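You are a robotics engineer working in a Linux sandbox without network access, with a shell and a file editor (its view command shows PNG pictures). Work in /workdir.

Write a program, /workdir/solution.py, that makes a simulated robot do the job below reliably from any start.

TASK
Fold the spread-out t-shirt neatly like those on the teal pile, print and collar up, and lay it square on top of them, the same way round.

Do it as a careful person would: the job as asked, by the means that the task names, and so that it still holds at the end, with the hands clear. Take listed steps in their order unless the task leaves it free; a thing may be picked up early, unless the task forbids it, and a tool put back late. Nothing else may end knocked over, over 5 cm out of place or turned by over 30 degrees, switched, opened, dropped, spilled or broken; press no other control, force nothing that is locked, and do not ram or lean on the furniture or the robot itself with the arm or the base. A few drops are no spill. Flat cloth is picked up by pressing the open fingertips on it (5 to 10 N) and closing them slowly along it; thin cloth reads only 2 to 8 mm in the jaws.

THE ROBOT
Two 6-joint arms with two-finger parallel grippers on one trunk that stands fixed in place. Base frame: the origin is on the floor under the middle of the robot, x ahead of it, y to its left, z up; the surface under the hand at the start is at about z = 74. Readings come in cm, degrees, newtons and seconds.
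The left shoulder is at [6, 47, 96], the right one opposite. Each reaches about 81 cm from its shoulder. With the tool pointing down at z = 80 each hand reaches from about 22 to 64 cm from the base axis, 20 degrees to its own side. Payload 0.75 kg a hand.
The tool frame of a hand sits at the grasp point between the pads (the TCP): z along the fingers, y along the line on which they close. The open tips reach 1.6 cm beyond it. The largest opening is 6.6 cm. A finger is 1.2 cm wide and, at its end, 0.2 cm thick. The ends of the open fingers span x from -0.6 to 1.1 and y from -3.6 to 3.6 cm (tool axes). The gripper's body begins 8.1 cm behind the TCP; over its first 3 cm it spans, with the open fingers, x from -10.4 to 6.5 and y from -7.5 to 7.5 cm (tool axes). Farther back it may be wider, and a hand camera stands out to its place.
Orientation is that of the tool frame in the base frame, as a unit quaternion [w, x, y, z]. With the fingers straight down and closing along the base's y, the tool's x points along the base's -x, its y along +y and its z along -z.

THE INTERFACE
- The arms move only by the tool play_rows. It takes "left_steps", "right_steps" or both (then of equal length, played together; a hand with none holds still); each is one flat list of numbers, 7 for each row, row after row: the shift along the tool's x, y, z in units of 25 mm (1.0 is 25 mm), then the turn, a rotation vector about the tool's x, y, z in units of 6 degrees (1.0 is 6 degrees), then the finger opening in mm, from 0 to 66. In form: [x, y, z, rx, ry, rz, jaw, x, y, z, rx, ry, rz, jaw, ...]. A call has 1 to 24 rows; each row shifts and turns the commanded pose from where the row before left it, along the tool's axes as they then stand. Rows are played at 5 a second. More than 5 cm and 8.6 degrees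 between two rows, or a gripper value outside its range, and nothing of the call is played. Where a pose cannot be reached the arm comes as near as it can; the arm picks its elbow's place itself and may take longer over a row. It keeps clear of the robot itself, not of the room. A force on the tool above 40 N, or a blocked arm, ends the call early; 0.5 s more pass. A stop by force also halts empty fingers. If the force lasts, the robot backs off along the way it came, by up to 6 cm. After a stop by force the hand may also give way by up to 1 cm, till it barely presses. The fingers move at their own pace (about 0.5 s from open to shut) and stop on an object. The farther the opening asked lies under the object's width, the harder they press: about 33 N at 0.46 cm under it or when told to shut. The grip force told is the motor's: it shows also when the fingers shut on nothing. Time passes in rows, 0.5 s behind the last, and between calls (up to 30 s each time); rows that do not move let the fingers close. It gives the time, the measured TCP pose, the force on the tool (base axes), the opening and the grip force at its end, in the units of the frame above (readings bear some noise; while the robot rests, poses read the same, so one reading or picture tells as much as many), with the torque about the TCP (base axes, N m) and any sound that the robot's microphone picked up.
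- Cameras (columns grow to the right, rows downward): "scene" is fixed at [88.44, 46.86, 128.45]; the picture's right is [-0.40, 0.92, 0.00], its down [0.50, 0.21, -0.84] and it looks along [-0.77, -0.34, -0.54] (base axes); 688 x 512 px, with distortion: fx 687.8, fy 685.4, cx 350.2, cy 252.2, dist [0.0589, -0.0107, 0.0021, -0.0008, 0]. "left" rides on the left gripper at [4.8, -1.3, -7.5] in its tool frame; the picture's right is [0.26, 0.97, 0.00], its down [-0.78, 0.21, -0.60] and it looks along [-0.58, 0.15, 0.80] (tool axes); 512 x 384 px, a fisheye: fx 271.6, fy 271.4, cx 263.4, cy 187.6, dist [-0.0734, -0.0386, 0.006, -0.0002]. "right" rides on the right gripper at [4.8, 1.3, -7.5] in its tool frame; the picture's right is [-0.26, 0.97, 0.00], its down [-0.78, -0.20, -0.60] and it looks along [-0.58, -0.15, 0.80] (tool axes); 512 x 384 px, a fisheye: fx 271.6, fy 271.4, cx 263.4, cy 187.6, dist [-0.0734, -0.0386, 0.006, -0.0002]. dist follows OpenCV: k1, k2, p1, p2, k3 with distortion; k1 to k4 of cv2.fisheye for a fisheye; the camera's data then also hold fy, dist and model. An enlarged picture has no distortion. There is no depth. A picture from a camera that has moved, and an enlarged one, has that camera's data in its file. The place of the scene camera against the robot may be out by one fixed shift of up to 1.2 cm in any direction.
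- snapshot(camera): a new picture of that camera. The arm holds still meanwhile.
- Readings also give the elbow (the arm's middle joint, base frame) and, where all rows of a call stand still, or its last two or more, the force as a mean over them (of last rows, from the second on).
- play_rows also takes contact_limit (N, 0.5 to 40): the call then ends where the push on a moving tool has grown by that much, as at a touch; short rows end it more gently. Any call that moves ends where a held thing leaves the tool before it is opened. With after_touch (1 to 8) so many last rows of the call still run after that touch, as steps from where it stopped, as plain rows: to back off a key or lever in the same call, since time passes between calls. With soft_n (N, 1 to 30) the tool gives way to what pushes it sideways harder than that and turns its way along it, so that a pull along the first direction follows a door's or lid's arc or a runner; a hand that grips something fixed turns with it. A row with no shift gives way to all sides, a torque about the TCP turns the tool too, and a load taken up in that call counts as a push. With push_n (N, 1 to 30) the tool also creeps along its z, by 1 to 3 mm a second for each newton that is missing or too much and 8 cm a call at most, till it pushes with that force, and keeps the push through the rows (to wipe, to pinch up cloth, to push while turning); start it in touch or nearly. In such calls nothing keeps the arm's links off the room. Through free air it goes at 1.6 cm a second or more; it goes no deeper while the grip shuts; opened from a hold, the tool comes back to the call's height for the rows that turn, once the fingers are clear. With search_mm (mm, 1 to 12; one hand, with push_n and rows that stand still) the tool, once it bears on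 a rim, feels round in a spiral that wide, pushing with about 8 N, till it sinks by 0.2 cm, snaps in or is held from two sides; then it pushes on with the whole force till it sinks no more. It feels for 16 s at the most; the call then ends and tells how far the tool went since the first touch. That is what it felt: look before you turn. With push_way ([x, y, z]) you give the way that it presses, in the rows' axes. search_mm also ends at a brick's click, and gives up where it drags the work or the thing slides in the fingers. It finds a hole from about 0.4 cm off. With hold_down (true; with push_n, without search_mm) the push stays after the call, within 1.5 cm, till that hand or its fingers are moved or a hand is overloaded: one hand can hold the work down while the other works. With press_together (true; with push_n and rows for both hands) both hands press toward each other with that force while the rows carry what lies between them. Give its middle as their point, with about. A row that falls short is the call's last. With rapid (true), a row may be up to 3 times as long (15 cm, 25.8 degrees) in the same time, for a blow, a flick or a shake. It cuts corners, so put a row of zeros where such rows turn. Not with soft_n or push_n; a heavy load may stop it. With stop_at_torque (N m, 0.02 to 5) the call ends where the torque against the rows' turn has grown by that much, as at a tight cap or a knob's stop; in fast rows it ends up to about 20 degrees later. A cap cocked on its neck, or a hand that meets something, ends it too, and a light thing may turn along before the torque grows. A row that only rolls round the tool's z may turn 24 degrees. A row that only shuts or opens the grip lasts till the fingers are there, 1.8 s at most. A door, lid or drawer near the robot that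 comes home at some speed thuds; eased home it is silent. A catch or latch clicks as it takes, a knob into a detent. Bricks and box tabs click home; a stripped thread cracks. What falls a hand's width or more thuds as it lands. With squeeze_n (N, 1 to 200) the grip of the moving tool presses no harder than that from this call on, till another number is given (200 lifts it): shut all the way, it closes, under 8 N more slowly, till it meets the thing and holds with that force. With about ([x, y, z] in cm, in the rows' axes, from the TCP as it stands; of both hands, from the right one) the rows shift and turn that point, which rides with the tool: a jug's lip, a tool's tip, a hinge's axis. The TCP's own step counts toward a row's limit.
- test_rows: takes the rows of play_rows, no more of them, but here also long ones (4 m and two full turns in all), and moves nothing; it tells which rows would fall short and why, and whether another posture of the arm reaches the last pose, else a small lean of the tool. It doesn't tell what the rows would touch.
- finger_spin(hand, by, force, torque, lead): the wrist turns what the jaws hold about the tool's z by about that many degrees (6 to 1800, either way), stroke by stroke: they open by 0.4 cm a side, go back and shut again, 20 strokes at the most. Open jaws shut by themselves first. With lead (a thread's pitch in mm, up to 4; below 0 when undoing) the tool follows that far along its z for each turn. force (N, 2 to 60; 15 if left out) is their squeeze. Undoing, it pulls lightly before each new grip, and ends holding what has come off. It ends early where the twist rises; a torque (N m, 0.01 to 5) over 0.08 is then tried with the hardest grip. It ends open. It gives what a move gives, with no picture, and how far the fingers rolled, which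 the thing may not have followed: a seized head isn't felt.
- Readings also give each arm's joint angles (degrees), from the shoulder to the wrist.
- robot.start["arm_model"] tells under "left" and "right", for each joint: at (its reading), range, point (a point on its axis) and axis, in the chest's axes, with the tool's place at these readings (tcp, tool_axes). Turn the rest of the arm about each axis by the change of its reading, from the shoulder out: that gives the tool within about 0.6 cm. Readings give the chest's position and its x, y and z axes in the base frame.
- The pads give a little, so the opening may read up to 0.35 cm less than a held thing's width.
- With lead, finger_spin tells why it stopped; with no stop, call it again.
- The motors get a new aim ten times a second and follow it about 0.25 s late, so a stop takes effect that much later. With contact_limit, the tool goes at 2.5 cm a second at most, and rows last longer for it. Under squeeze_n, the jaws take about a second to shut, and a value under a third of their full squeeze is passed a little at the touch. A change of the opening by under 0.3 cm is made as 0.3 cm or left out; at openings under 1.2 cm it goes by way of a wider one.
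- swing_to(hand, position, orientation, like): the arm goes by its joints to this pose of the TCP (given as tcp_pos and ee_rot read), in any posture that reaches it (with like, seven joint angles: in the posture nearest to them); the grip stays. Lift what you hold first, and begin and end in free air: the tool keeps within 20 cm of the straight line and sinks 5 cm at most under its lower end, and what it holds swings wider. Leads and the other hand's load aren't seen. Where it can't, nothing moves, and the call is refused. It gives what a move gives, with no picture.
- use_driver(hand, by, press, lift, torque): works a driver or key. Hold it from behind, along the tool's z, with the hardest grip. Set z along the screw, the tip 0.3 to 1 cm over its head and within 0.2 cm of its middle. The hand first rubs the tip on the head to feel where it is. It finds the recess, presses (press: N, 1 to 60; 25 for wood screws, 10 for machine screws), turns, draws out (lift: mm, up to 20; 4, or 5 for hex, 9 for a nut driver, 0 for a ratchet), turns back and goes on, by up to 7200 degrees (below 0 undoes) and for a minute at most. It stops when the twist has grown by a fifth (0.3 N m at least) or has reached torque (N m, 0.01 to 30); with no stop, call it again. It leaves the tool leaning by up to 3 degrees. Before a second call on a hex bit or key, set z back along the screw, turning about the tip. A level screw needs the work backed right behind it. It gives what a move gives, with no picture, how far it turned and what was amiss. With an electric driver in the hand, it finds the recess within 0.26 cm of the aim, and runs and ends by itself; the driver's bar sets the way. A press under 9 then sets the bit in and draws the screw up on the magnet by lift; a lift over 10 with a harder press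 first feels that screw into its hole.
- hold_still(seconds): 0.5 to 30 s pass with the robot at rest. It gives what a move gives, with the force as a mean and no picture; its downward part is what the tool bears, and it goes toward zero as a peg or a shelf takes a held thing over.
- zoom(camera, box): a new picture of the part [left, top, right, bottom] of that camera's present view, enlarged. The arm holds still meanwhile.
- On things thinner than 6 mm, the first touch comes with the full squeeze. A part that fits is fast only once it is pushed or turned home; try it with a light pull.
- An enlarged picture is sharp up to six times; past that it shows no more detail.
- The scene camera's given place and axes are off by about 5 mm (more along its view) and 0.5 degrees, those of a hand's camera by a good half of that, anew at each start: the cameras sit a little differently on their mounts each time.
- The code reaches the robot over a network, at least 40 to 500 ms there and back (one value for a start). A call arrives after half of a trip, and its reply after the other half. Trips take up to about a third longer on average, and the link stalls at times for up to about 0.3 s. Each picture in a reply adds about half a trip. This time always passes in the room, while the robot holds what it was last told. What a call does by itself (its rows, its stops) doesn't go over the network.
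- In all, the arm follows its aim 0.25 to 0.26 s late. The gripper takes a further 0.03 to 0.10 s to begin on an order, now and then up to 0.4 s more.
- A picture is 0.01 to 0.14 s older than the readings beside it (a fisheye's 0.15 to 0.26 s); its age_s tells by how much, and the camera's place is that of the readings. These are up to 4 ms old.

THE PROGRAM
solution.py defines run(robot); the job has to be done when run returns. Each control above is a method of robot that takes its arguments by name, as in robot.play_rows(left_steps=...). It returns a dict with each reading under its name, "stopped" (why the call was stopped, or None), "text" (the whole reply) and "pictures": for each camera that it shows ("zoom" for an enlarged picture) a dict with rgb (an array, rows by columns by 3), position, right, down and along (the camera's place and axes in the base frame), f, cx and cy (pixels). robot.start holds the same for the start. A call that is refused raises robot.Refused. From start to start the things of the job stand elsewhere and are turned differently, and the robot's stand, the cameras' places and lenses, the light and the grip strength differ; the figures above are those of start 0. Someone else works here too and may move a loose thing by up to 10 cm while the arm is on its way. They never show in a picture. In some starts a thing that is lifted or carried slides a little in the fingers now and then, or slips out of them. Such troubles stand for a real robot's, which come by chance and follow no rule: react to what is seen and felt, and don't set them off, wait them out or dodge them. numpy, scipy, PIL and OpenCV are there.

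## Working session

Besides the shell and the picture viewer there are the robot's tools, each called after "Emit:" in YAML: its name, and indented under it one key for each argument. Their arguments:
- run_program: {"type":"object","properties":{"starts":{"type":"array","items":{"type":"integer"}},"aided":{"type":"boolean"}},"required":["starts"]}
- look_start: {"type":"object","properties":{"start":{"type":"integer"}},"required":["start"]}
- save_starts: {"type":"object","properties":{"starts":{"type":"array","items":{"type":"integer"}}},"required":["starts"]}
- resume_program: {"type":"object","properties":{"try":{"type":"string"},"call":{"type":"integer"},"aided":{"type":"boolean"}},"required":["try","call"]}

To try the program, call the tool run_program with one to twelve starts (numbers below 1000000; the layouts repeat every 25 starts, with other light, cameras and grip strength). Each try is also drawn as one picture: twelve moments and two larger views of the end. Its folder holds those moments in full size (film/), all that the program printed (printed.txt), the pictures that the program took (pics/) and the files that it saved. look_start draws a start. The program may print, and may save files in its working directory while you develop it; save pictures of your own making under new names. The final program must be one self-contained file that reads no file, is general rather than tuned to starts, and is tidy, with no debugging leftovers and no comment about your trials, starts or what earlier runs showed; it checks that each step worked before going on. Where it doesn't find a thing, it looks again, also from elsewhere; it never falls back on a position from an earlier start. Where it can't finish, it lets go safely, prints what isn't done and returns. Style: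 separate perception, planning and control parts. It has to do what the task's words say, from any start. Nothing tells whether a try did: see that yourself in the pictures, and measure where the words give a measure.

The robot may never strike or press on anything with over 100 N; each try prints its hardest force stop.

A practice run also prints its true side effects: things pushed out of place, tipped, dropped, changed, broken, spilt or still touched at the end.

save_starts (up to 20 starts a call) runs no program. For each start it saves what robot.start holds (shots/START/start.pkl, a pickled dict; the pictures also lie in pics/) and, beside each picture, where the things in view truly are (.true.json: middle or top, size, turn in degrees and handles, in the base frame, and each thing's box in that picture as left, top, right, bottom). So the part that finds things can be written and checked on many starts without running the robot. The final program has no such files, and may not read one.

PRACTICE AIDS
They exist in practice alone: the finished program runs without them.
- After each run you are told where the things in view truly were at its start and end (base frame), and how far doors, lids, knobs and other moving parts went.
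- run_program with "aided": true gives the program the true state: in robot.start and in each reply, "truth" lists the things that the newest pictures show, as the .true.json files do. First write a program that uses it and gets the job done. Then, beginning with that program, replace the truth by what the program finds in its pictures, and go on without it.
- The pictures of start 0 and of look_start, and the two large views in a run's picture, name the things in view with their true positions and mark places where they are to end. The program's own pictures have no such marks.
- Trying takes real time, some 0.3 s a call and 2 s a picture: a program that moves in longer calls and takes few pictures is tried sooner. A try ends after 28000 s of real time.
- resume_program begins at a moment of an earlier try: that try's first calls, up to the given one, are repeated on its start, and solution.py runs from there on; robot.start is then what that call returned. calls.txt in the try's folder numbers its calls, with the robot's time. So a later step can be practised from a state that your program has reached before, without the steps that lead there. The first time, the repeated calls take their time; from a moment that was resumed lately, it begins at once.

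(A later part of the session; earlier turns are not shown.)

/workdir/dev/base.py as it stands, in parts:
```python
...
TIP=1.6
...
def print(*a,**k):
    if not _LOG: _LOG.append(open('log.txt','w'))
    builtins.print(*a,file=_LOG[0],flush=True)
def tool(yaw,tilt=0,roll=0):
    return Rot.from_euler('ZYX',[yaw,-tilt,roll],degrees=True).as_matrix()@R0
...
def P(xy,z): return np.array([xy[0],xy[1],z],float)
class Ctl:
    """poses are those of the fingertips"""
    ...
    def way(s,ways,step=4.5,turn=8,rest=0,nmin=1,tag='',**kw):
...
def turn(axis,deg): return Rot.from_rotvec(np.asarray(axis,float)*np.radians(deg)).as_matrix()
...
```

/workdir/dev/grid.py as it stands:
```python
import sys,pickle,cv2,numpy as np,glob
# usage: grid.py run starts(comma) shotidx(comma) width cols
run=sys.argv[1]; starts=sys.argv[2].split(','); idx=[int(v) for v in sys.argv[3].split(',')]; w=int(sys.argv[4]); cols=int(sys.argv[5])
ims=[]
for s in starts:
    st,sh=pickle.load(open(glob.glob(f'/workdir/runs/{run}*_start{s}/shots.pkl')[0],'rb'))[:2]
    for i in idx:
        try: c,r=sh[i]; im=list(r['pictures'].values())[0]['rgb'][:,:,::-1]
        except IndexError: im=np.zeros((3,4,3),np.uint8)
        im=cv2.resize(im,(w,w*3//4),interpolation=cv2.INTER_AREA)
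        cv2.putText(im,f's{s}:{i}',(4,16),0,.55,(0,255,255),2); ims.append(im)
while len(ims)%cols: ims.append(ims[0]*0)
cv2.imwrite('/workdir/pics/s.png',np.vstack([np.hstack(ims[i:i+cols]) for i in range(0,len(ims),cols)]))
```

```bash
cd /workdir; cat runs/009_start0/log.txt | cut -c1-220 | tail -62; python3 dev/grid.py 009 0,1,2,3,4,5,6,7,8,9,10,11 2 400 4
```

```text
    r p=[55.5 -3.8 74.4] dp=[-0.1  0.6 -0.8] dR=[ 0.9  0.  -0.2] F=[1.3, 2.1, 3.9] op=0.0 g=25.0 q=[40, 62, 0, 46, 0, 49, -32]
[3 t=10.2 real=95] look 
    l p=[ 43.3  16.9 105.8] dp=[-0.4 -0.1 -0.2] dR=[ 0.3  0.5 -0.5] F=[-4.5, 4.0, -2.8] op=6.61 g=0.2 q=[38, 27, 0, 48, 0, 105, 38]
    r p=[ 29.4 -20.2  99.3] dp=[ 0.4 -0.2 -0.7] dR=[-0.6 -0.4  0.3] F=[3.2, 3.2, 1.8] op=6.61 g=0.0 q=[49, 0, 0, 99, 0, 80, 13]
[4] snap left real=97
TRUE [[-1.1, -14.9], [0.9, 18.1], [35.7, 25.0], [33.1, -25.4], [43.1, -0.7]] z [74.2, 74.2, 74.3, 74.2, 74.2] top 74.8 open 1.0
TRUE [[-0.1, -16.6], [0.2, 16.5], [34.5, 25.2], [34.6, -25.3], [43.3, -0.0]] z [74.2, 74.2, 74.3, 74.2, 74.2] top 74.8 open 1.0
[38.55739463 -1.73241326] 54.96692823729851
[5 t=13.4 real=106] hover 
    r p=[26.9  8.2 74.7] dp=[ 0.1 -0.7 -0.5] dR=[-0.7  0.1  0.1] F=[-2.4, -5.1, 1.4] op=3.99 g=0.3 q=[69, 62, 0, 43, -1, 72, 14]
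    l p=[37.1 35.4 75.6] dp=[-0.1 -0.2  0.4] dR=[-0.2  0.  -0.6] F=[1.3, -0.4, 1.5] op=4.03 g=0.0 q=[20, 20, 0, 124, 0, 34, 74]
[6 t=23.5 real=352] pinch 
    r p=[27.4  9.2 74.3] dp=[ 0.5 -0.4 -0.9] dR=[ 0.1 -0.4  0.1] F=[-0.1, -1.2, 8.1] op=0.32 g=33.2 q=[69, 65, 0, 37, -1, 73, 14]
    l p=[37.2 35.6 74.2] dp=[-0.1 -0.2 -1. ] dR=[-0.3 -0.  -0.5] F=[-0.4, 0.5, 7.3] op=0.24 g=33.0 q=[19, 23, 0, 124, 0, 31, 73]
TRUE [[0.1, -14.7], [1.1, 15.7], [32.5, 25.8], [34.6, -23.4], [43.2, 1.9]] z [74.2, 74.1, 74.1, 74.2, 74.2] top 75.7 open 1.0
[7 t=26.9 real=444] carry 
    r p=[34.   3.3 75.5] dp=[-0.4 -0.3 -1.2] dR=[-1.2  0.5  0. ] F=[1.6, 5.7, -0.7] op=0.32 g=32.8 q=[60, 61, 0, 44, 0, 75, 5]
    l p=[55.4 22.8 76. ] dp=[-0.5  0.4 -0.7] dR=[0.5 1.2 0.1] F=[-5.4, 2.6, 1.3] op=0.24 g=33.0 q=[26, 53, 0, 58, 0, 69, 80]
[8 t=29.2 real=512] lay 
    r p=[38.4  0.8 74.5] dp=[-0.6 -0.3 -1.6] dR=[-1.2  0.9  0. ] F=[3.7, 5.8, -0.2] op=2.52 g=0.3 q=[55, 63, 0, 43, 0, 75, 0]
    l p=[60.3 19.7 74.9] dp=[-0.3  0.5 -0.9] dR=[0.8 1.4 0.3] F=[-4.0, 2.5, 1.4] op=2.55 g=0.1 q=[26, 65, 0, 36, 0, 73, 81]
[9 t=31.7 real=542] look 
    l p=[ 46.   22.  104.1] dp=[ 0.3  0.  -1.9] dR=[1.3 1.8 0.3] F=[0.9, -0.3, -2.6] op=6.61 g=0.1 q=[32, 25, 0, 53, 0, 102, 32]
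    r p=[ 29.2 -19.8  99.2] dp=[ 0.2  0.2 -0.8] dR=[-0.5  0.3  0.5] F=[2.9, 1.6, 0.5] op=6.61 g=0.0 q=[49, 0, 0, 99, 0, 80, 14]
[10] snap left real=543
TRUE [[0.4, -14.8], [0.1, 1.8], [33.1, -7.8], [34.8, -23.1], [43.2, 2.2]] z [74.2, 75.4, 75.4, 74.2, 74.2] top 76.0 open 0.74
TRUE [[0.3, -16.6], [0.2, 0.1], [33.1, -10.0], [34.5, -25.2], [43.2, -0.0]] z [74.2, 75.4, 75.4, 74.2, 74.2] top 76.0 open 0.74
[12 t=35.0 real=556] hover 
    l p=[51.7 31.3 75.5] dp=[-0.2 -0.2 -0.1] dR=[0.1 0.2 0.1] F=[1.0, 0.5, 1.3] op=0.0 g=25.2 q=[18, 41, 0, 85, 0, 54, -17]
    r p=[34.4  4.5 75.3] dp=[-0.2 -0.1 -0.3] dR=[-0.4  0.1 -0.2] F=[1.0, 1.8, 2.8] op=0.0 g=23.8 q=[61, 63, 0, 40, 0, 75, 10]
[13 t=39.1 real=644] drag 
    l p=[34.4 30.9 74.4] dp=[ 0.4 -0.1 -1.2] dR=[ 0.  -0.   0.3] F=[4.4, -1.4, 4.8] op=0.0 g=25.2 q=[29, 22, 0, 126, 0, 31, 16]
    r p=[28.4 -1.5 74.4] dp=[ 0.3  0.  -1.2] dR=[-0.1 -0.1 -0.6] F=[4.0, 5.5, 4.9] op=0.0 g=24.0 q=[63, 46, 0, 77, 0, 56, -8]
[14 t=41.6 real=684] look 
    l p=[ 34.9  17.1 105.5] dp=[-0.8  0.1 -0.5] dR=[ 0.8  0.5 -0.2] F=[-2.8, 3.3, -3.0] op=6.61 g=0.0 q=[46, 12, 0, 72, 0, 96, 45]
    r p=[ 28.9 -19.7  99.6] dp=[-0.1  0.3 -0.4] dR=[-0.4  0.5  1.1] F=[2.2, 3.8, 0.7] op=6.61 g=0.0 q=[49, 0, 0, 98, 0, 81, 13]
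[15] snap left real=687
TRUE [[0.5, -18.4], [-0.3, -0.1], [32.8, -10.1], [35.4, -25.9], [43.3, -0.4]] z [74.2, 75.4, 75.6, 74.2, 74.2] top 75.8 open 0.76
TRUE [[0.0, -16.7], [-0.3, 1.7], [32.5, -9.3], [34.6, -25.2], [43.3, 0.1]] z [74.2, 75.4, 75.6, 74.2, 74.2] top 75.8 open 0.76
[34.2164247  -5.32531115] 79.68920085926501
[16 t=45.6 real=693] hover 
    r p=[49.2 -6.1 78.5] dp=[-0.8  0.1  3.3] dR=[-0.6  1.   0.6] F=[-4.7, -3.7, 0.6] op=3.99 g=0.0 q=[42, 60, 0, 40, 3, 76, -38]
    l p=[60.8 20.1 79.2] dp=[-0.9  0.1  4. ] dR=[ 0.8  0.9 -0.2] F=[-9.3, 2.8, 1.0] op=3.99 g=0.1 q=[9, 70, 0, 36, 55, 81, -103]
    >> left hand out of reach, approached as far as the arm can: row 15 (row 15: joint 2 at its end (1 is at the shoulder); short by 1.1 cm and 0.0 degrees)
[17 t=46.5 real=695] pinch 
    r p=[50.2 -6.1 78.2] dp=[ 0.2  0.  -0.4] dR=[ 0.1 -0.2 -0.2] F=[-7.3, -5.2, 0.5] op=3.99 g=0.1 q=[41, 62, 0, 36, 3, 78, -39]
    l p=[60.8 20.  79.2] dp=[-0.9  0.1 -0. ] dR=[-0.  -0.2 -0.1] F=[-9.3, 1.1, 2.2] op=3.99 g=0.0 q=[9, 70, 0, 36, 55, 81, -103]
    >> left hand out of reach, approached as far as the arm can: row 1 (row 1: joint 2 at its end (1 is at the shoulder); short by 0.7 cm and 0.0 degrees)
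TRUE [[0.0, -16.7], [-0.3, 1.7], [32.5, -9.3], [34.6, -25.2], [43.3, 0.1]] z [74.2, 75.4, 75.6, 74.2, 74.2] top 75.8 open 0.76
[18 t=51.0 real=701] carry 
    r p=[41.  -4.7 76.2] dp=[ 0.1 -0.2 -0.5] dR=[-0.2 -0.1  0.2] F=[2.1, 4.5, 0.2] op=0.0 g=25.7 q=[50, 52, 0, 60, 0, 66, -29]
    l p=[39.7 23.7 77.3] dp=[ 0.6 -0.4  0.6] dR=[-0.6 -0.5  0.1] F=[0.7, -0.7, 0.9] op=0.0 g=25.5 q=[34, 27, 0, 106, 0, 44, -66]
[19 t=53.3 real=732] lay 
    r p=[35.8 -3.8 74.5] dp=[-0.1 -0.3 -1.2] dR=[-0.9  0.4  0.7] F=[4.2, 3.8, -1.8] op=2.48 g=0.0 q=[55, 49, 0, 69, 0, 61, -25]
    l p=[33.9 25.3 74.8] dp=[ 0.2 -0.  -0.4] dR=[0.3 0.4 0.3] F=[3.1, -2.2, -1.4] op=2.48 g=0.0 q=[37, 24, 0, 119, 0, 36, -62]
[20 t=57.0 real=783] look 
    l p=[ 30.8  20.2 105.4] dp=[ 0.   0.2 -0.6] dR=[ 0.5  0.3 -0. ] F=[0.1, 1.0, -2.5] op=6.61 g=0.0 q=[47, 1, 0, 86, 0, 92, 47]
    r p=[ 29.  -19.9  99.5] dp=[ 0.   0.1 -0.5] dR=[ 0.1 -0.2  0.6] F=[2.2, 3.1, 0.6] op=6.58 g=0.0 q=[49, 0, 0, 99, 0, 80, 14]
[21] snap left real=786
[22] snap scene real=788
TRUE [[-0.3, -15.9], [-0.1, 2.2], [31.3, -7.7], [34.3, -25.2], [43.2, 0.1]] z [74.2, 75.9, 75.9, 74.2, 74.2] top 76.2 open 0.77
{'name': 'spread teal t-shirt', 'centre': [41.7, 16.6, 74.4], 'corners': [[65.1, 23.9, 74.2], [35.0, 38.6, 74.8], [25.6, -3.5, 75.3], [49.8, -8.5, 74.2]], 'top_z': 76.2, 'own_corners': [[49.8, -8.5, 74.2], [32.0, -5.0, 7
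```

View /workdir/pics/s.png

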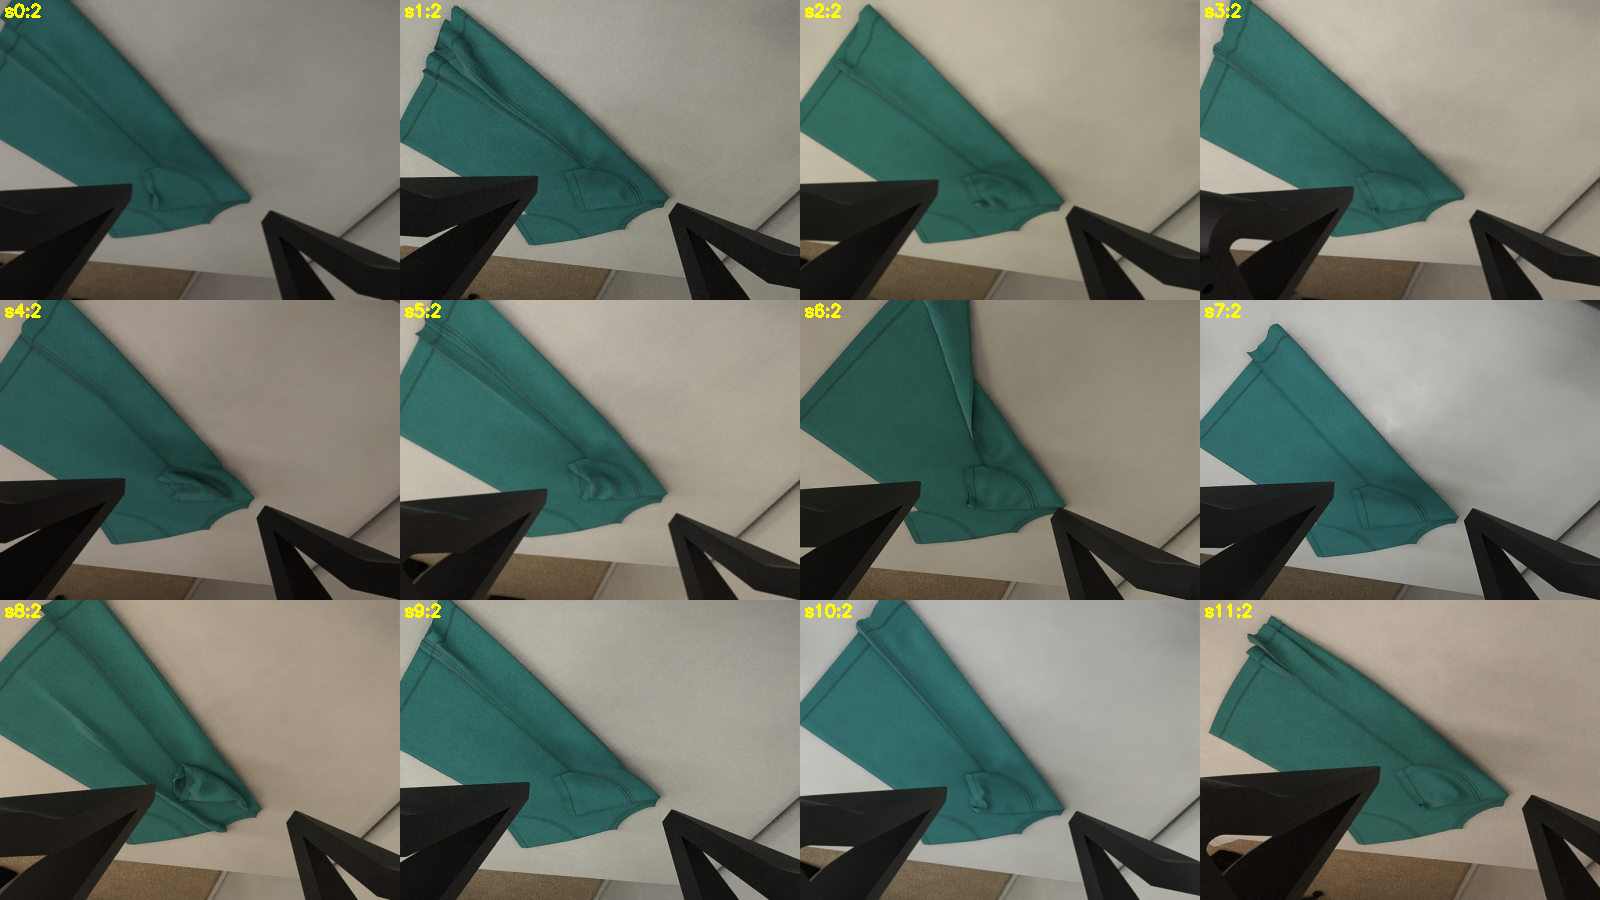

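```bash
cd /workdir; for s in 0 1 2 3 4 5 6 7 8 9 10 11; do echo "== $s $(head -1 runs/009_start$s/log.txt)"; grep -E "^\[(6|7|8) " -A2 runs/009_start$s/log.txt | grep -E "^    [lr]|^\[" | cut -c1-130 | sed 's/dR=.*F=/F=/' | paste - - - | cut -c1-260; grep TRUE runs/009_start$s/log.txt | sed -n '4,5p'; done; python3 - <<'E'
import pickle
st=pickle.load(open('shots/0/start.pkl','rb'))
print(st['arm_model']['right'])
E
```

```text
== 0 (40, 1, 0, 0, 75.5, 25, 5)
[6 t=23.5 real=352] pinch 	    r p=[27.4  9.2 74.3] dp=[ 0.5 -0.4 -0.9] F=[-0.1, -1.2, 8.1] op=0.32 g=33.2 q=[69, 65, 0, 37, -1, 73, 14]	    l p=[37.2 35.6 74.2] dp=[-0.1 -0.2 -1. ] F=[-0.4, 0.5, 7.3] op=0.24 g=33.0 q=[19, 23, 0, 124, 0, 31, 73]
[7 t=26.9 real=444] carry 	    r p=[34.   3.3 75.5] dp=[-0.4 -0.3 -1.2] F=[1.6, 5.7, -0.7] op=0.32 g=32.8 q=[60, 61, 0, 44, 0, 75, 5]	    l p=[55.4 22.8 76. ] dp=[-0.5  0.4 -0.7] F=[-5.4, 2.6, 1.3] op=0.24 g=33.0 q=[26, 53, 0, 58, 0, 69, 80]
[8 t=29.2 real=512] lay 	    r p=[38.4  0.8 74.5] dp=[-0.6 -0.3 -1.6] F=[3.7, 5.8, -0.2] op=2.52 g=0.3 q=[55, 63, 0, 43, 0, 75, 0]	    l p=[60.3 19.7 74.9] dp=[-0.3  0.5 -0.9] F=[-4.0, 2.5, 1.4] op=2.55 g=0.1 q=[26, 65, 0, 36, 0, 73, 81]
TRUE [[0.4, -14.8], [0.1, 1.8], [33.1, -7.8], [34.8, -23.1], [43.2, 2.2]] z [74.2, 75.4, 75.4, 74.2, 74.2] top 76.0 open 0.74
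TRUE [[0.3, -16.6], [0.2, 0.1], [33.1, -10.0], [34.5, -25.2], [43.2, -0.0]] z [74.2, 75.4, 75.4, 74.2, 74.2] top 76.0 open 0.74
== 1 (40, 1, 1, 0, 75.5, 25, 5)
[6 t=19.6 real=354] pinch 	    r p=[26.8  9.  74.7] dp=[ 0.8 -0.5 -0.6] F=[-2.2, -2.9, 5.5] op=0.15 g=20.8 q=[70, 64, 0, 39, -1, 73, 15]	    l p=[37.3 38.4 74.2] dp=[-0.  -0.1 -1. ] F=[-0.1, -0.1, 8.9] op=0.26 g=20.8 q=[15, 22, 0, 127, 0, 30, 70]
[7 t=22.9 real=432] carry 	    r p=[33.7  3.4 75.7] dp=[-0.4 -0.3 -1. ] F=[1.2, 1.1, 0.3] op=0.14 g=20.8 q=[61, 60, 0, 45, 0, 75, 6]	    l p=[57.7 24.2 75.9] dp=[-0.6  0.6 -0.8] F=[-5.4, 2.8, 1.3] op=0.25 g=21.1 q=[23, 58, 0, 49, 0, 73, 78]
[8 t=25.7 real=504] lay 	    r p=[37.7  1.1 74.8] dp=[-0.9  0.1 -1.2] F=[4.2, 7.4, 2.0] op=2.49 g=0.5 q=[56, 61, 0, 44, 0, 74, 1]	    l p=[62.5 20.8 74.9] dp=[-0.5  0.6 -1.1] F=[-7.6, 4.3, 2.3] op=2.46 g=0.2 q=[24, 66, 0, 35, 0, 70, 80]
TRUE [[1.5, -16.6], [0.6, 2.8], [33.8, -5.3], [35.2, -23.5], [42.9, 2.1]] z [74.2, 75.8, 74.7, 74.1, 74.2] top 76.6 open 0.77
TRUE [[0.8, -16.6], [0.9, 2.8], [33.7, -6.9], [34.1, -25.2], [43.1, -0.0]] z [74.2, 75.8, 74.7, 74.1, 74.2] top 76.6 open 0.77
== 2 (40, 1, 0, 0, 75.5, 10, 6)
[6 t=22.4 real=373] pinch 	    r p=[27.8  8.8 74.5] dp=[ 0.8 -0.  -0.8] F=[1.3, 1.7, 7.0] op=0.44 g=3.9 q=[69, 64, 0, 40, -1, 72, 14]	    l p=[37.4 35.5 74.2] dp=[ 0.1 -0.2 -1.1] F=[2.0, -0.9, 7.2] op=0.21 g=33.1 q=[20, 23, 0, 124, 0, 31, 75]
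[7 t=25.6 real=453] carry 	    r p=[34.1  3.3 75.4] dp=[-0.7 -0.2 -1.3] F=[3.6, 5.5, -1.2] op=0.29 g=32.2 q=[60, 61, 0, 43, 0, 75, 5]	    l p=[55.6 23.2 75.9] dp=[-0.6  0.6 -0.8] F=[-4.1, 1.6, 1.2] op=0.21 g=31.9 q=[25, 54, 0, 58, 0, 69, 80]
[8 t=27.6 real=498] lay 	    r p=[40.1  0.3 75.4] dp=[-0.5 -0.1 -0.7] F=[-1.5, -1.0, -0.2] op=0.96 g=0.6 q=[54, 63, 0, 40, 0, 77, -1]	    l p=[61.2 19.2 74.9] dp=[-0.6  0.5 -1. ] F=[-3.6, 2.2, 1.3] op=1.01 g=0.1 q=[26, 65, 0, 36, 0, 70, 82]
TRUE [[-0.4, -15.1], [0.6, 0.1], [31.5, -3.3], [34.4, -23.2], [42.6, 2.3]] z [74.2, 75.6, 77.2, 74.2, 74.2] top 77.2 open 0.76
TRUE [[0.0, -16.6], [1.3, -1.4], [32.1, -5.3], [34.7, -25.3], [43.3, 0.0]] z [74.2, 75.6, 77.2, 74.2, 74.2] top 77.2 open 0.76
== 3 (40, 1, 1, 0, 75.5, 10, 6)
[6 t=19.7 real=298] pinch 	    r p=[25.6 10.1 74. ] dp=[ 0.7 -0.7 -1.2] F=[-1.4, -6.0, 4.3] op=0.3 g=32.6 q=[71, 65, 0, 39, -1, 70, 20]	    l p=[37.1 39.  74.2] dp=[ 0.  -0.1 -1.1] F=[1.2, -1.4, 7.9] op=0.22 g=33.2 q=[14, 21, 0, 127, 0, 29, 66]
[7 t=22.9 real=380] carry 	    r p=[32.   4.2 75.3] dp=[-0.6 -0.2 -1.4] F=[2.9, 6.7, -1.0] op=0.3 g=32.7 q=[63, 61, 0, 45, 0, 74, 10]	    l p=[57.  23.8 76. ] dp=[-0.6  0.4 -0.7] F=[-6.4, 3.2, 0.1] op=0.22 g=32.9 q=[24, 56, 0, 52, 0, 72, 77]
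[8 t=25.6 real=441] lay 	    r p=[37.2  0.7 74.3] dp=[-0.8 -0.3 -1.9] F=[3.8, 6.9, 0.2] op=0.96 g=0.5 q=[56, 60, 0, 47, 0, 73, 4]	    l p=[62.5 19.9 75.1] dp=[-0.5  0.6 -0.8] F=[-6.1, 3.8, 1.2] op=0.96 g=0.4 q=[25, 66, 0, 35, 0, 68, 78]
TRUE [[0.3, -16.5], [-0.3, -1.3], [33.4, -8.9], [33.6, -23.4], [42.2, 1.8]] z [74.2, 75.6, 75.9, 74.1, 74.2] top 75.9 open 0.72
TRUE [[0.8, -16.8], [0.7, -1.7], [34.2, -10.4], [33.9, -25.0], [43.4, -0.1]] z [74.2, 75.6, 75.9, 74.1, 74.2] top 75.9 open 0.72
== 4 (30, 0.7, 0, 0, 75.5, 20, 5)
[6 t=22.4 real=352] pinch 	    r p=[28.1  9.5 74.2] dp=[ 1.  -0.2 -1. ] F=[-2.4, -6.1, 7.4] op=0.29 g=16.0 q=[69, 65, 0, 39, -2, 70, 14]	    l p=[37.3 36.3 74.2] dp=[-0.3 -0.3 -1. ] F=[-2.0, 0.8, 7.9] op=0.22 g=15.6 q=[18, 23, 0, 125, 0, 31, 74]
[7 t=25.6 real=436] carry 	    r p=[35.5  3.2 75.4] dp=[-0.8 -0.2 -1.3] F=[2.5, 6.0, -1.1] op=0.25 g=16.9 q=[59, 63, 0, 39, 0, 78, 3]	    l p=[56.9 22.8 76.1] dp=[-0.6  0.2 -0.6] F=[-5.4, 1.9, 0.7] op=0.18 g=14.5 q=[25, 57, 0, 51, 0, 72, 81]
[8 t=27.8 real=485] lay 	    r p=[40.6  0.8 75.6] dp=[-0.5 -0.1 -0.6] F=[-3.8, -6.6, 0.6] op=1.94 g=0.1 q=[54, 65, 0, 35, 0, 79, -1]	    l p=[61.8 19.9 75.1] dp=[-0.4  0.4 -0.7] F=[-6.7, 3.1, 0.8] op=1.98 g=0.0 q=[25, 66, 0, 35, 0, 70, 81]
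TRUE [[-0.7, -14.9], [-0.0, 3.2], [30.0, 0.0], [34.0, -23.6], [42.2, 1.9]] z [74.2, 75.6, 76.3, 74.2, 74.2] top 79.0 open 0.79
TRUE [[0.1, -16.5], [1.0, 1.7], [30.9, -1.8], [34.8, -25.4], [43.2, 0.0]] z [74.2, 75.6, 76.3, 74.2, 74.2] top 79.0 open 0.79
== 5 (30, 0.7, 1, 0, 75.5, 20, 5)
[6 t=23.2 real=346] pinch 	    r p=[25.4 11.5 74.7] dp=[ 1.   0.  -0.6] F=[-0.7, -4.6, 7.4] op=0.23 g=12.4 q=[73, 64, 0, 39, -4, 68, 23]	    l p=[37.5 40.1 74.4] dp=[-0.1  0.1 -0.9] F=[0.6, -0.5, 7.9] op=0.23 g=10.0 q=[12, 22, 0, 127, 0, 31, 62]
[7 t=26.5 real=410] carry 	    r p=[32.3  4.6 75.4] dp=[-0.7  0.  -1.3] F=[2.4, 4.1, 0.1] op=0.23 g=12.2 q=[62, 62, 0, 43, 0, 75, 11]	    l p=[58.3 23.1 75.9] dp=[-0.4  0.4 -0.8] F=[-6.1, 2.3, 0.7] op=0.23 g=9.1 q=[24, 60, 0, 45, 0, 75, 75]
[8 t=29.3 real=485] lay 	    r p=[36.2  1.6 74.7] dp=[-1.4  0.2 -1.5] F=[2.7, 8.1, 3.3] op=2.0 g=0.3 q=[58, 60, 0, 47, 0, 73, 6]	    l p=[62.5 19.5 75. ] dp=[-0.4  0.4 -0.9] F=[-6.5, 3.8, 1.9] op=2.03 g=0.1 q=[26, 66, 0, 34, 0, 68, 76]
TRUE [[1.6, -17.7], [-0.0, 1.3], [32.7, -4.0], [35.1, -23.8], [42.6, 1.9]] z [74.2, 75.5, 75.6, 74.2, 74.2] top 77.1 open 0.77
TRUE [[0.9, -16.7], [0.6, 2.4], [32.9, -5.2], [33.9, -25.1], [43.2, -0.0]] z [74.2, 75.5, 75.6, 74.2, 74.2] top 77.1 open 0.77
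== 6 (40, 1, 0, 0, 76.5, 25, 6)
[6 t=23.4 real=324] pinch 	    r p=[25.7 14.8 75.3] dp=[ 0.5  0.5 -0.2] F=[1.4, 0.6, 8.3] op=0.0 g=16.2 q=[75, 63, 0, 42, -11, 57, 33]	    l p=[39.4 39.1 74.2] dp=[ 0.1 -0.1 -1.6] F=[1.1, -1.6, 7.4] op=0.51 g=4.0 q=[13, 24, 0, 122, 0, 32, 60]
[7 t=26.9 real=395] carry 	    r p=[31.1  7.6 76.2] dp=[-0.8 -0.4 -1.5] F=[2.0, 7.1, -0.4] op=0.0 g=15.9 q=[65, 65, 0, 34, 0, 77, 18]	    l p=[55.3 24.1 76.9] dp=[-0.6  0.6 -0.8] F=[-5.4, 2.7, 0.9] op=0.3 g=20.8 q=[24, 51, 0, 60, 0, 69, 71]
[8 t=29.3 real=442] lay 	    r p=[36.5  3.6 75.2] dp=[-0.6 -0.7 -2.1] F=[5.1, 8.8, -2.0] op=2.51 g=0.1 q=[59, 63, 0, 40, 0, 74, 12]	    l p=[60.6 19.5 75.9] dp=[-0.4  0.7 -1. ] F=[-7.3, 4.2, 1.5] op=2.51 g=0.0 q=[26, 66, 0, 32, 0, 76, 73]
TRUE [[1.0, -16.3], [3.1, 16.2], [31.8, -4.6], [35.7, -22.9], [43.0, 2.8]] z [74.2, 74.3, 76.3, 74.2, 74.2] top 76.7 open 0.82
TRUE [[0.3, -16.6], [4.3, 15.7], [31.7, -6.7], [34.5, -25.2], [43.3, -0.0]] z [74.2, 74.3, 76.3, 74.2, 74.2] top 76.7 open 0.82
== 7 (40, 1, 1, 0, 76.5, 25, 6)
[6 t=22.7 real=348] pinch 	    r p=[28.6  8.2 74.4] dp=[ 0.9 -0.2 -0.9] F=[1.8, 2.8, 6.4] op=0.29 g=33.1 q=[68, 63, 0, 42, -1, 70, 12]	    l p=[37.9 38.1 74.1] dp=[-0.1  0.1 -1.1] F=[-0.3, -1.3, 8.0] op=0.16 g=32.8 q=[15, 23, 0, 125, 0, 31, 72]
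[7 t=25.8 real=415] carry 	    r p=[34.8  3.1 76.7] dp=[-0.8 -0.1 -1. ] F=[3.4, 5.9, -0.9] op=0.29 g=32.5 q=[60, 60, 0, 42, 0, 77, 3]	    l p=[58.8 24.2 76.7] dp=[-0.6  0.5 -1. ] F=[-6.5, 3.4, 0.8] op=0.16 g=32.9 q=[23, 60, 0, 44, 0, 77, 80]
[8 t=28.0 real=467] lay 	    r p=[40.7  0.  76.6] dp=[-0.6  0.1 -0.4] F=[-0.3, 0.3, 1.1] op=2.5 g=0.2 q=[53, 62, 0, 40, 0, 78, -2]	    l p=[64.5 20.3 75.8] dp=[-0.4  0.5 -1.2] F=[3.3, -0.8, 0.4] op=2.46 g=0.5 q=[24, 66, 0, 35, 0, 64, 81]
TRUE [[-0.2, -15.2], [-0.5, 4.2], [33.3, -7.4], [34.6, -23.4], [42.8, 2.0]] z [74.2, 75.9, 75.4, 74.2, 74.2] top 76.6 open 0.77
TRUE [[0.1, -16.5], [0.0, 2.8], [33.7, -9.3], [34.7, -25.3], [43.3, 0.0]] z [74.2, 75.9, 75.4, 74.2, 74.2] top 76.6 open 0.77
== 8 (40, 1, 0, 30, 75.8, 15, 5)
[6 t=25.8 real=400] pinch 	    r p=[27.1  8.7 74.5] dp=[ 0.7 -0.1 -0.8] F=[2.4, 5.5, 8.2] op=0.39 g=26.4 q=[69, 63, 0, 42, -1, 70, 15]	    l p=[37.2 35.4 74.2] dp=[-0.1  0.1 -1.1] F=[-0.1, -0.1, 8.7] op=0.19 g=26.5 q=[20, 23, 0, 124, 0, 31, 75]
[7 t=29.4 real=502] carry 	    r p=[33.8  3.3 76.7] dp=[-0.4 -0.1 -0.3] F=[-1.3, -2.5, 0.9] op=0.37 g=25.6 q=[50, 60, 0, 49, 31, 74, -13]	    l p=[55.6 22.5 76. ] dp=[-0.2  0.3 -1. ] F=[0.6, 0.0, 0.4] op=0.19 g=26.4 q=[27, 66, 0, 33, -3, 91, 84]
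[8 t=31.9 real=546] lay 	    r p=[38.1  0.5 75.5] dp=[-0.5 -0.1 -0.4] F=[-5.4, -4.8, 2.0] op=1.46 g=0.0 q=[45, 64, 0, 44, 30, 78, -16]	    l p=[59.8 19.5 75.3] dp=[-0.4  0.5 -1. ] F=[-7.1, 4.4, 0.5] op=1.46 g=0.1 q=[28, 66, 0, 33, -4, 76, 86]
TRUE [[-0.3, -15.2], [0.4, 4.9], [29.1, -1.9], [34.3, -23.7], [42.8, -2.7]] z [74.2, 75.8, 76.0, 74.2, 74.2] top 78.7 open 0.73
TRUE [[0.2, -16.6], [-0.0, 3.5], [28.9, -1.8], [35.2, -23.3], [42.7, -1.9]] z [74.2, 75.8, 76.0, 74.2, 74.2] top 78.7 open 0.73
== 9 (40, 1, 1, 30, 75.8, 15, 5)
[6 t=24.5 real=396] pinch 	    r p=[27.6  9.4 74. ] dp=[ 1.  -0.5 -1.3] F=[-0.7, -4.0, 9.4] op=0.26 g=32.7 q=[69, 66, 0, 37, -1, 72, 14]	    l p=[37.4 38.5 74.2] dp=[ 0.  -0.3 -1.1] F=[0.1, 0.2, 7.6] op=0.26 g=33.2 q=[15, 22, 0, 127, 0, 30, 70]
[7 t=27.9 real=503] carry 	    r p=[34.4  3.6 76.5] dp=[-0.2 -0.2 -0.5] F=[0.3, 0.9, 0.7] op=0.23 g=33.1 q=[50, 60, 0, 49, 31, 73, -15]	    l p=[58.4 24.3 76.5] dp=[-0.2  0.3 -0.5] F=[1.0, 0.1, 1.0] op=0.23 g=32.9 q=[25, 65, 0, 35, -4, 85, 82]
[8 t=34.9 real=630] lay 	    r p=[38.5  0.7 75.2] dp=[-0.5 -0.4 -0.8] F=[-5.4, -6.7, 0.6] op=1.55 g=0.1 q=[45, 65, 0, 43, 30, 78, -17]	    l p=[62.5 21.5 75. ] dp=[-0.5  0.6 -1.1] F=[-6.8, 3.5, 2.0] op=1.55 g=0.0 q=[26, 66, 0, 36, -5, 70, 85]
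TRUE [[0.0, -15.0], [-0.0, 3.7], [33.8, -5.6], [34.9, -22.9], [42.7, 2.7]] z [74.2, 75.3, 75.0, 74.2, 74.2] top 76.4 open 0.77
TRUE [[0.1, -16.5], [0.6, 2.1], [34.1, -8.0], [34.7, -25.4], [43.2, 0.0]] z [74.2, 75.3, 75.0, 74.2, 74.2] top 76.4 open 0.77
== 10 (40, 1, 1, 0, 75.5, 50, 0)
[6 t=26.7 real=353] pinch 	    r p=[26.4 10.  74. ] dp=[ 1.2 -0.6 -1.3] F=[-1.8, -7.0, 8.4] op=0.36 g=24.3 q=[71, 65, 0, 40, -2, 70, 19]	    l p=[37.9 38.7 74.2] dp=[ 0.2 -0.4 -1.1] F=[0.7, 0.3, 8.4] op=0.23 g=24.5 q=[14, 23, 0, 125, 0, 31, 66]
[7 t=30.3 real=432] carry 	    r p=[32.7  3.8 75.2] dp=[-0.6 -0.3 -1.5] F=[2.1, 4.1, -0.2] op=0.36 g=24.4 q=[62, 61, 0, 45, 0, 74, 9]	    l p=[57.9 23.6 76. ] dp=[-0.5  0.5 -0.7] F=[-5.2, 3.1, 1.9] op=0.23 g=24.0 q=[24, 59, 0, 47, 0, 74, 76]
[8 t=33.1 real=489] lay 	    r p=[33.5  4.2 75.3] dp=[-0.4 -0.2 -1. ] F=[0.33, 0.56, 0.64] op=5.02 g=0.0 q=[61, 62, 0, 41, 0, 76, 9]	    l p=[58.5 22.9 75.2] dp=[-0.4  0.3 -0.7] F=[-5.98, 2.64, 1.23] op=4.99 g=0.1 q=[24, 62, 0, 43, 0, 75, 77]
TRUE [[-0.1, -14.8], [-0.2, 4.6], [32.1, -4.6], [34.5, -23.2], [42.8, 2.3]] z [74.2, 76.0, 77.0, 74.2, 74.2] top 77.0 open 0.78
TRUE [[0.1, -16.6], [0.3, 2.9], [32.5, -6.7], [34.6, -25.3], [43.3, 0.0]] z [74.2, 76.0, 77.0, 74.2, 74.2] top 77.0 open 0.78
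== 11 (40, 1, 1, 0, 75, 15, 7)
[6 t=29.2 real=511] pinch 	    r p=[27.3  8.9 74.3] dp=[ 1.  -0.4 -1. ] F=[-2.1, -7.7, 9.0] op=0.37 g=21.3 q=[69, 64, 0, 40, -1, 71, 15]	    l p=[37.1 38.4 74.1] dp=[ 0.1 -0.1 -1.1] F=[2.5, -1.0, 8.9] op=0.25 g=20.9 q=[15, 22, 0, 127, 0, 30, 71]
[7 t=32.5 real=581] carry 	    r p=[33.5  3.8 75.2] dp=[-0.7  0.1 -1. ] F=[1.7, 4.0, 0.9] op=0.37 g=20.6 q=[61, 61, 0, 44, 0, 74, 6]	    l p=[57.6 24.2 75.3] dp=[-0.8  0.3 -0.9] F=[-5.9, 2.4, 1.1] op=0.25 g=20.8 q=[23, 58, 0, 51, 0, 72, 79]
[8 t=35.2 real=636] lay 	    r p=[40.2 -0.2 74.6] dp=[-0.5  0.2 -0.9] F=[-0.5, 2.2, 2.2] op=1.46 g=0.1 q=[53, 62, 0, 43, 0, 74, -1]	    l p=[64.4 20.  74.6] dp=[-0.5  0.4 -0.8] F=[1.5, -0.9, 1.9] op=1.56 g=0.1 q=[24, 65, 0, 39, 0, 60, 80]
TRUE [[-0.1, -20.2], [-0.2, -0.8], [34.1, -9.1], [33.8, -29.1], [42.7, -4.1]] z [74.2, 76.5, 75.7, 74.1, 74.2] top 77.5 open 0.77
TRUE [[0.5, -16.6], [0.2, 2.8], [34.6, -5.2], [34.5, -25.2], [43.1, -0.1]] z [74.2, 76.5, 75.7, 74.1, 74.2] top 77.5 open 0.77
{'at': [64.23, 37.03, 0.0, 56.71, 0.04, 87.29, 63.94], 'range': [[-175.0, 175.0], [-104.0, 70.0], [0.0, 0.0], [2.0, 178.0], [-175.0, 175.0], [-105.0, 126.0], [-175.0, 175.0]], 'point': [[6.0, -47.0, -4.81], [6.0, -47.0, 0.0], [6.0, -47.0, 0.0], [15.92, -26.45, 20.36], [24.6, -8.48, 19.06], [28.94, 0.51, 18.4], [28.85, 0.34, 7.93]], 'axis': [[0.0, 0.0, 1.0], [-0.9005, 0.4348, 0.0], [0.0, 0.0, 0.0], [-0.9005, 0.4348, 0.0], [0.4339, 0.8986, -0.0653], [-0.9005, 0.4349, 0.0007], [-0.0085, -0.016, -0.9998]], 'slides': [False, False, False, False, False, False, False], 'tcp': [28.78, 0.19, -1.57], 'tool_axes': [[-1.0, -0.0042, 0.0077], [-0.0043, 0.9999, -0.0159], [-0.0077, -0.016, -0.9998]]}
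```

```bash
cd /workdir; cat > dev/e8.py <<'E'
def rows(c,h,poses):
    p0,R0_=c.p[h],c.R[h]; out=[]
    for p,R in poses:
        d=R0_.T@((p-TIP*R[:,2])-(p0-TIP*R0_[:,2])); w=np.degrees(Rot.from_matrix(R0_.T@R).as_rotvec())
        out+=list(d/2.5)+list(w/6)+[c.j[h]]; p0,R0_=p,R
    return [float(v) for v in out]
def run(robot):
    c=Ctl(robot)
    c.way({'left':[((35,45,100),tool(0),25)],'right':[((35,-45,100),tool(0),25)]})
    for h,y,yaws in (('left',28,(-100,-60,-10,0,40,80)),('right',-4,(-10,0,40,80,120)),('right',-27,(-60,0,45,90,135,180))):
        for yaw in yaws:
            for ln,z in ((-20,75),(0,75),(15,75),(0,80)):
                R=turn([0,-1,0],ln)@tool(yaw)
                r=robot.test_rows(**{h+'_steps':rows(c,h,[(P((34,y),z+10),R),(P((34,y),z),R),(P((14,y),z),R)])})
                print(h,y,yaw,ln,z,r['text'].replace('\n',' | ')[:330])
E
cat dev/base.py dev/e8.py > solution.py
```

```text
(no output)
```

Emit:
run_program:
  starts: [1]
  aided: true

```text
start 1: the program ran to its end; ended at 15 s after 69 calls; force stops 0; side effects: none; picture: runs/010_start1/film.png
truly, at the start (base frame, cm): spread teal t-shirt middle [44.8, 14.3, 74.2], its own corners (two of the hem, then the upper outer ends) [[22.1, -2.9, 74.2], [21.2, 30.4, 74.2], [55.6, 39.8, 74.3], [57.0, -10.6, 74.3]], the middle of its top edge [65.1, 14.8, 74.2], 100% lying open; folded teal t-shirt middle [33.1, -27.5, 77.1], turned -89.0 degrees; folded teal t-shirt middle [33.0, -28.3, 75.0], turned -91.0 degrees
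truly, at the end (base frame, cm): spread teal t-shirt middle [44.8, 14.3, 74.2], its own corners (two of the hem, then the upper outer ends) [[22.1, -2.9, 74.2], [21.2, 30.4, 74.2], [55.6, 39.8, 74.3], [57.0, -10.6, 74.3]], the middle of its top edge [65.1, 14.8, 74.2], 100% lying open; folded teal t-shirt middle [33.1, -27.5, 77.1], turned -89.0 degrees; folded teal t-shirt middle [33.0, -28.3, 75.0], turned -91.0 degrees
```

```bash
cd /workdir; sed -n '4,6p' runs/010_start1/log.txt; tail -n +4 runs/010_start1/log.txt | python3 -c "
import sys,re
for l in sys.stdin:
    w=l.split(); print(' '.join(w[:5]), re.findall(r'[Rr]ow \d[^|]{0,100}',l)[:2])
" | cut -c1-190
```

```text
left 28 -100 -20 75 left hand would fall short: row 3 (row 3: the arm would meet the robot's body; short by 5.4 cm and 0.0 degrees; no clear posture reaches the last pose from here)
left 28 -100 0 75 left hand would fall short: row 3 (row 3: the arm would meet the robot's body; short by 7.7 cm and 0.0 degrees; no clear posture reaches the last pose from here)
left 28 -100 15 75 left hand would fall short: row 3 (row 3: the arm would meet the robot's body; short by 13.5 cm and 0.0 degrees; no clear posture reaches the last pose from here)
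left 28 -100 -20 75 ["row 3 (row 3: the arm would meet the robot's body; short by 5.4 cm and 0.0 degrees; no clear posture reac"]
left 28 -100 0 75 ["row 3 (row 3: the arm would meet the robot's body; short by 7.7 cm and 0.0 degrees; no clear posture reac"]
left 28 -100 15 75 ["row 3 (row 3: the arm would meet the robot's body; short by 13.5 cm and 0.0 degrees; no clear posture rea"]
left 28 -100 0 80 ["row 3 (row 3: the arm would meet the robot's body; short by 6.3 cm and 0.0 degrees; no clear posture reac"]
left 28 -60 -20 75 ["row 3 (row 3: the arm would meet the robot's body; short by 5.7 cm and 0.0 degrees; no clear posture reac"]
left 28 -60 0 75 ["row 3 (row 3: the arm would meet the robot's body; short by 8.3 cm and 0.0 degrees; no clear posture reac"]
left 28 -60 15 75 ["row 3 (row 3: the arm would meet the robot's body; short by 13.1 cm and 0.0 degrees; no clear posture rea"]
left 28 -60 0 80 ["row 3 (row 3: the arm would meet the robot's body; short by 6.7 cm and 0.0 degrees; no clear posture reac"]
left 28 -10 -20 75 ["row 3 (row 3: the arm would meet the robot's body; short by 4.5 cm and 0.0 degrees; no clear posture reac"]
left 28 -10 0 75 ["row 3 (row 3: the arm would meet the robot's body; short by 6.9 cm and 0.0 degrees; no clear posture reac"]
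left 28 -10 15 75 ["row 3 (row 3: the arm would meet the robot's body; short by 12.4 cm and 0.0 degrees; no clear posture rea"]
left 28 -10 0 80 ["row 3 (row 3: the arm would meet the robot's body; short by 5.4 cm and 0.0 degrees; no clear posture reac"]
left 28 0 -20 75 ["row 3 (row 3: the arm would meet the robot's body; short by 3.9 cm and 0.0 degrees; no clear posture reac"]
left 28 0 0 75 ["row 3 (row 3: the arm would meet the robot's body; short by 6.3 cm and 0.0 degrees; no clear posture reac"]
left 28 0 15 75 ["row 3 (row 3: the arm would meet the robot's body; short by 12.3 cm and 0.0 degrees; no clear posture rea"]
left 28 0 0 80 ["row 3 (row 3: the arm would meet the robot's body; short by 5.0 cm and 0.0 degrees; no clear posture reac"]
left 28 40 -20 75 ["row 3 (row 3: the arm would meet the robot's body; short by 5.6 cm and 0.0 degrees; no clear posture reac"]
left 28 40 0 75 ["row 3 (row 3: the arm would meet the robot's body; short by 8.0 cm and 0.0 degrees; no clear posture reac"]
left 28 40 15 75 ["row 3 (row 3: the arm would meet the robot's body; short by 11.8 cm and 0.0 degrees; no clear posture rea"]
left 28 40 0 80 ["row 3 (row 3: the arm would meet the robot's body; short by 6.4 cm and 0.0 degrees; no clear posture reac"]
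left 28 80 -20 75 ["row 3 (row 3: the arm would meet the robot's body; short by 5.2 cm and 0.0 degrees; no clear posture reac"]
left 28 80 0 75 ["row 3 (row 3: the arm would meet the robot's body; short by 7.7 cm and 0.0 degrees; no clear posture reac"]
left 28 80 15 75 ["row 3 (row 3: the arm would meet the robot's body; short by 13.5 cm and 0.0 degrees; no clear posture rea"]
left 28 80 0 80 ["row 3 (row 3: the arm would meet the robot's body; short by 6.3 cm and 0.0 degrees; no clear posture reac"]
right -4 -10 -20 75 ["row 3 (row 3: the arm would meet the robot's body; short by 4.5 cm and 0.0 degrees; no clear posture reac"]
right -4 -10 0 75 ["row 3 (row 3: the arm would meet the robot's body; short by 7.0 cm and 0.0 degrees; no clear posture reac"]
right -4 -10 15 75 ["row 3 (row 3: the arm would meet the robot's body; short by 11.7 cm and 0.0 degrees; no clear posture rea"]
right -4 -10 0 80 ["row 3 (row 3: the arm would meet the robot's body; short by 5.4 cm and 0.0 degrees; no clear posture reac"]
right -4 0 -20 75 ["row 3 (row 3: the arm would meet the robot's body; short by 4.2 cm and 0.0 degrees; no clear posture reac"]
right -4 0 0 75 ["row 3 (row 3: the arm would meet the robot's body; short by 6.4 cm and 0.0 degrees; no clear posture reac"]
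right -4 0 15 75 ["row 3 (row 3: the arm would meet the robot's body; short by 12.1 cm and 0.0 degrees; no clear posture rea"]
right -4 0 0 80 ["row 3 (row 3: the arm would meet the robot's body; short by 4.9 cm and 0.0 degrees; no clear posture reac"]
right -4 40 -20 75 ["row 3 (row 3: the arm would meet the robot's body; short by 5.6 cm and 0.0 degrees; no clear posture reac"]
right -4 40 0 75 ["row 3 (row 3: the arm would meet the robot's body; short by 8.2 cm and 0.0 degrees; no clear posture reac"]
right -4 40 15 75 ["row 3 (row 3: the arm would meet the robot's body; short by 11.8 cm and 0.0 degrees; no clear posture rea"]
right -4 40 0 80 ["row 3 (row 3: the arm would meet the robot's body; short by 6.2 cm and 0.0 degrees; no clear posture reac"]
right -4 80 -20 75 ["row 3 (row 3: the arm would meet the robot's body; short by 5.4 cm and 0.0 degrees; no clear posture reac"]
right -4 80 0 75 ["row 3 (row 3: the arm would meet the robot's body; short by 7.8 cm and 0.0 degrees; no clear posture reac"]
right -4 80 15 75 ["row 3 (row 3: the arm would meet the robot's body; short by 13.5 cm and 0.0 degrees; no clear posture rea"]
right -4 80 0 80 ["row 3 (row 3: the arm would meet the robot's body; short by 6.2 cm and 0.0 degrees; no clear posture reac"]
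right -4 120 -20 75 ["row 3 (row 3: the arm would meet the robot's body; short by 5.7 cm and 0.0 degrees; no clear posture reac"]
right -4 120 0 75 ["row 3 (row 3: the arm would meet the robot's body; short by 8.1 cm and 0.0 degrees; no clear posture reac"]
right -4 120 15 75 ["row 3 (row 3: the arm would meet the robot's body; short by 13.1 cm and 0.0 degrees; no clear posture rea"]
right -4 120 0 80 ["row 3 (row 3: the arm would meet the robot's body; short by 6.3 cm and 0.0 degrees; no clear posture reac"]
right -27 -60 -20 75 ["row 3 (row 3: the arm would meet the robot's body; short by 5.9 cm and 0.0 degrees; no clear posture reac"]
right -27 -60 0 75 ["row 3 (row 3: the arm would meet the robot's body; short by 8.3 cm and 0.0 degrees; no clear posture reac"]
right -27 -60 15 75 ["row 3 (row 3: the arm would meet the robot's body; short by 13.3 cm and 0.0 degrees; no clear posture rea"]
right -27 -60 0 80 ["row 3 (row 3: the arm would meet the robot's body; short by 6.7 cm and 0.0 degrees; no clear posture reac"]
right -27 0 -20 75 ["row 3 (row 3: the arm would meet the robot's body; short by 4.1 cm and 0.0 degrees; no clear posture reac"]
right -27 0 0 75 ["row 3 (row 3: the arm would meet the robot's body; short by 6.4 cm and 0.0 degrees; no clear posture reac"]
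right -27 0 15 75 ["row 3 (row 3: the arm would meet the robot's body; short by 12.4 cm and 0.0 degrees; no clear posture rea"]
right -27 0 0 80 ["row 3 (row 3: the arm would meet the robot's body; short by 5.1 cm and 0.0 degrees; no clear posture reac"]
right -27 45 -20 75 ["row 3 (row 3: the arm would meet the robot's body; short by 5.9 cm and 0.0 degrees; no clear posture reac"]
right -27 45 0 75 ["row 3 (row 3: the arm would meet the robot's body; short by 8.3 cm and 0.0 degrees; no clear posture reac"]
right -27 45 15 75 ["row 3 (row 3: the arm would meet the robot's body; short by 12.2 cm and 0.0 degrees; no clear posture rea"]
right -27 45 0 80 ["row 3 (row 3: the arm would meet the robot's body; short by 6.6 cm and 0.0 degrees; no clear posture reac"]
right -27 90 -20 75 ["row 3 (row 3: the arm would meet the robot's body; short by 5.2 cm and 0.0 degrees; no clear posture reac"]
right -27 90 0 75 ["row 3 (row 3: the arm would meet the robot's body; short by 7.5 cm and 0.0 degrees; no clear posture reac"]
right -27 90 15 75 ["row 3 (row 3: the arm would meet the robot's body; short by 13.4 cm and 0.0 degrees; no clear posture rea"]
right -27 90 0 80 ["row 3 (row 3: the arm would meet the robot's body; short by 6.2 cm and 0.0 degrees; no clear posture reac"]
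right -27 135 -20 75 ["row 3 (row 3: the arm would meet the robot's body; short by 5.6 cm and 0.0 degrees; no clear posture reac"]
right -27 135 0 75 ["row 3 (row 3: the arm would meet the robot's body; short by 8.3 cm and 0.0 degrees; no clear posture reac"]
right -27 135 15 75 ["row 3 (row 3: the arm would meet the robot's body; short by 12.5 cm and 0.0 degrees; no clear posture rea"]
right -27 135 0 80 ["row 3 (row 3: the arm would meet the robot's body; short by 6.4 cm and 0.0 degrees; no clear posture reac"]
right -27 180 -20 75 ["row 3 (row 3: the arm would meet the robot's body; short by 3.8 cm and 0.0 degrees; no clear posture reac"]
right -27 180 0 75 ["row 3 (row 3: the arm would meet the robot's body; short by 6.3 cm and 0.0 degrees; no clear posture reac"]
right -27 180 15 75 ["row 3 (row 3: the arm would meet the robot's body; short by 16.4 cm and 0.0 degrees; no clear posture rea"]
right -27 180 0 80 ["row 3 (row 3: the arm would meet the robot's body; short by 4.8 cm and 0.0 degrees; no clear posture reac"]
```

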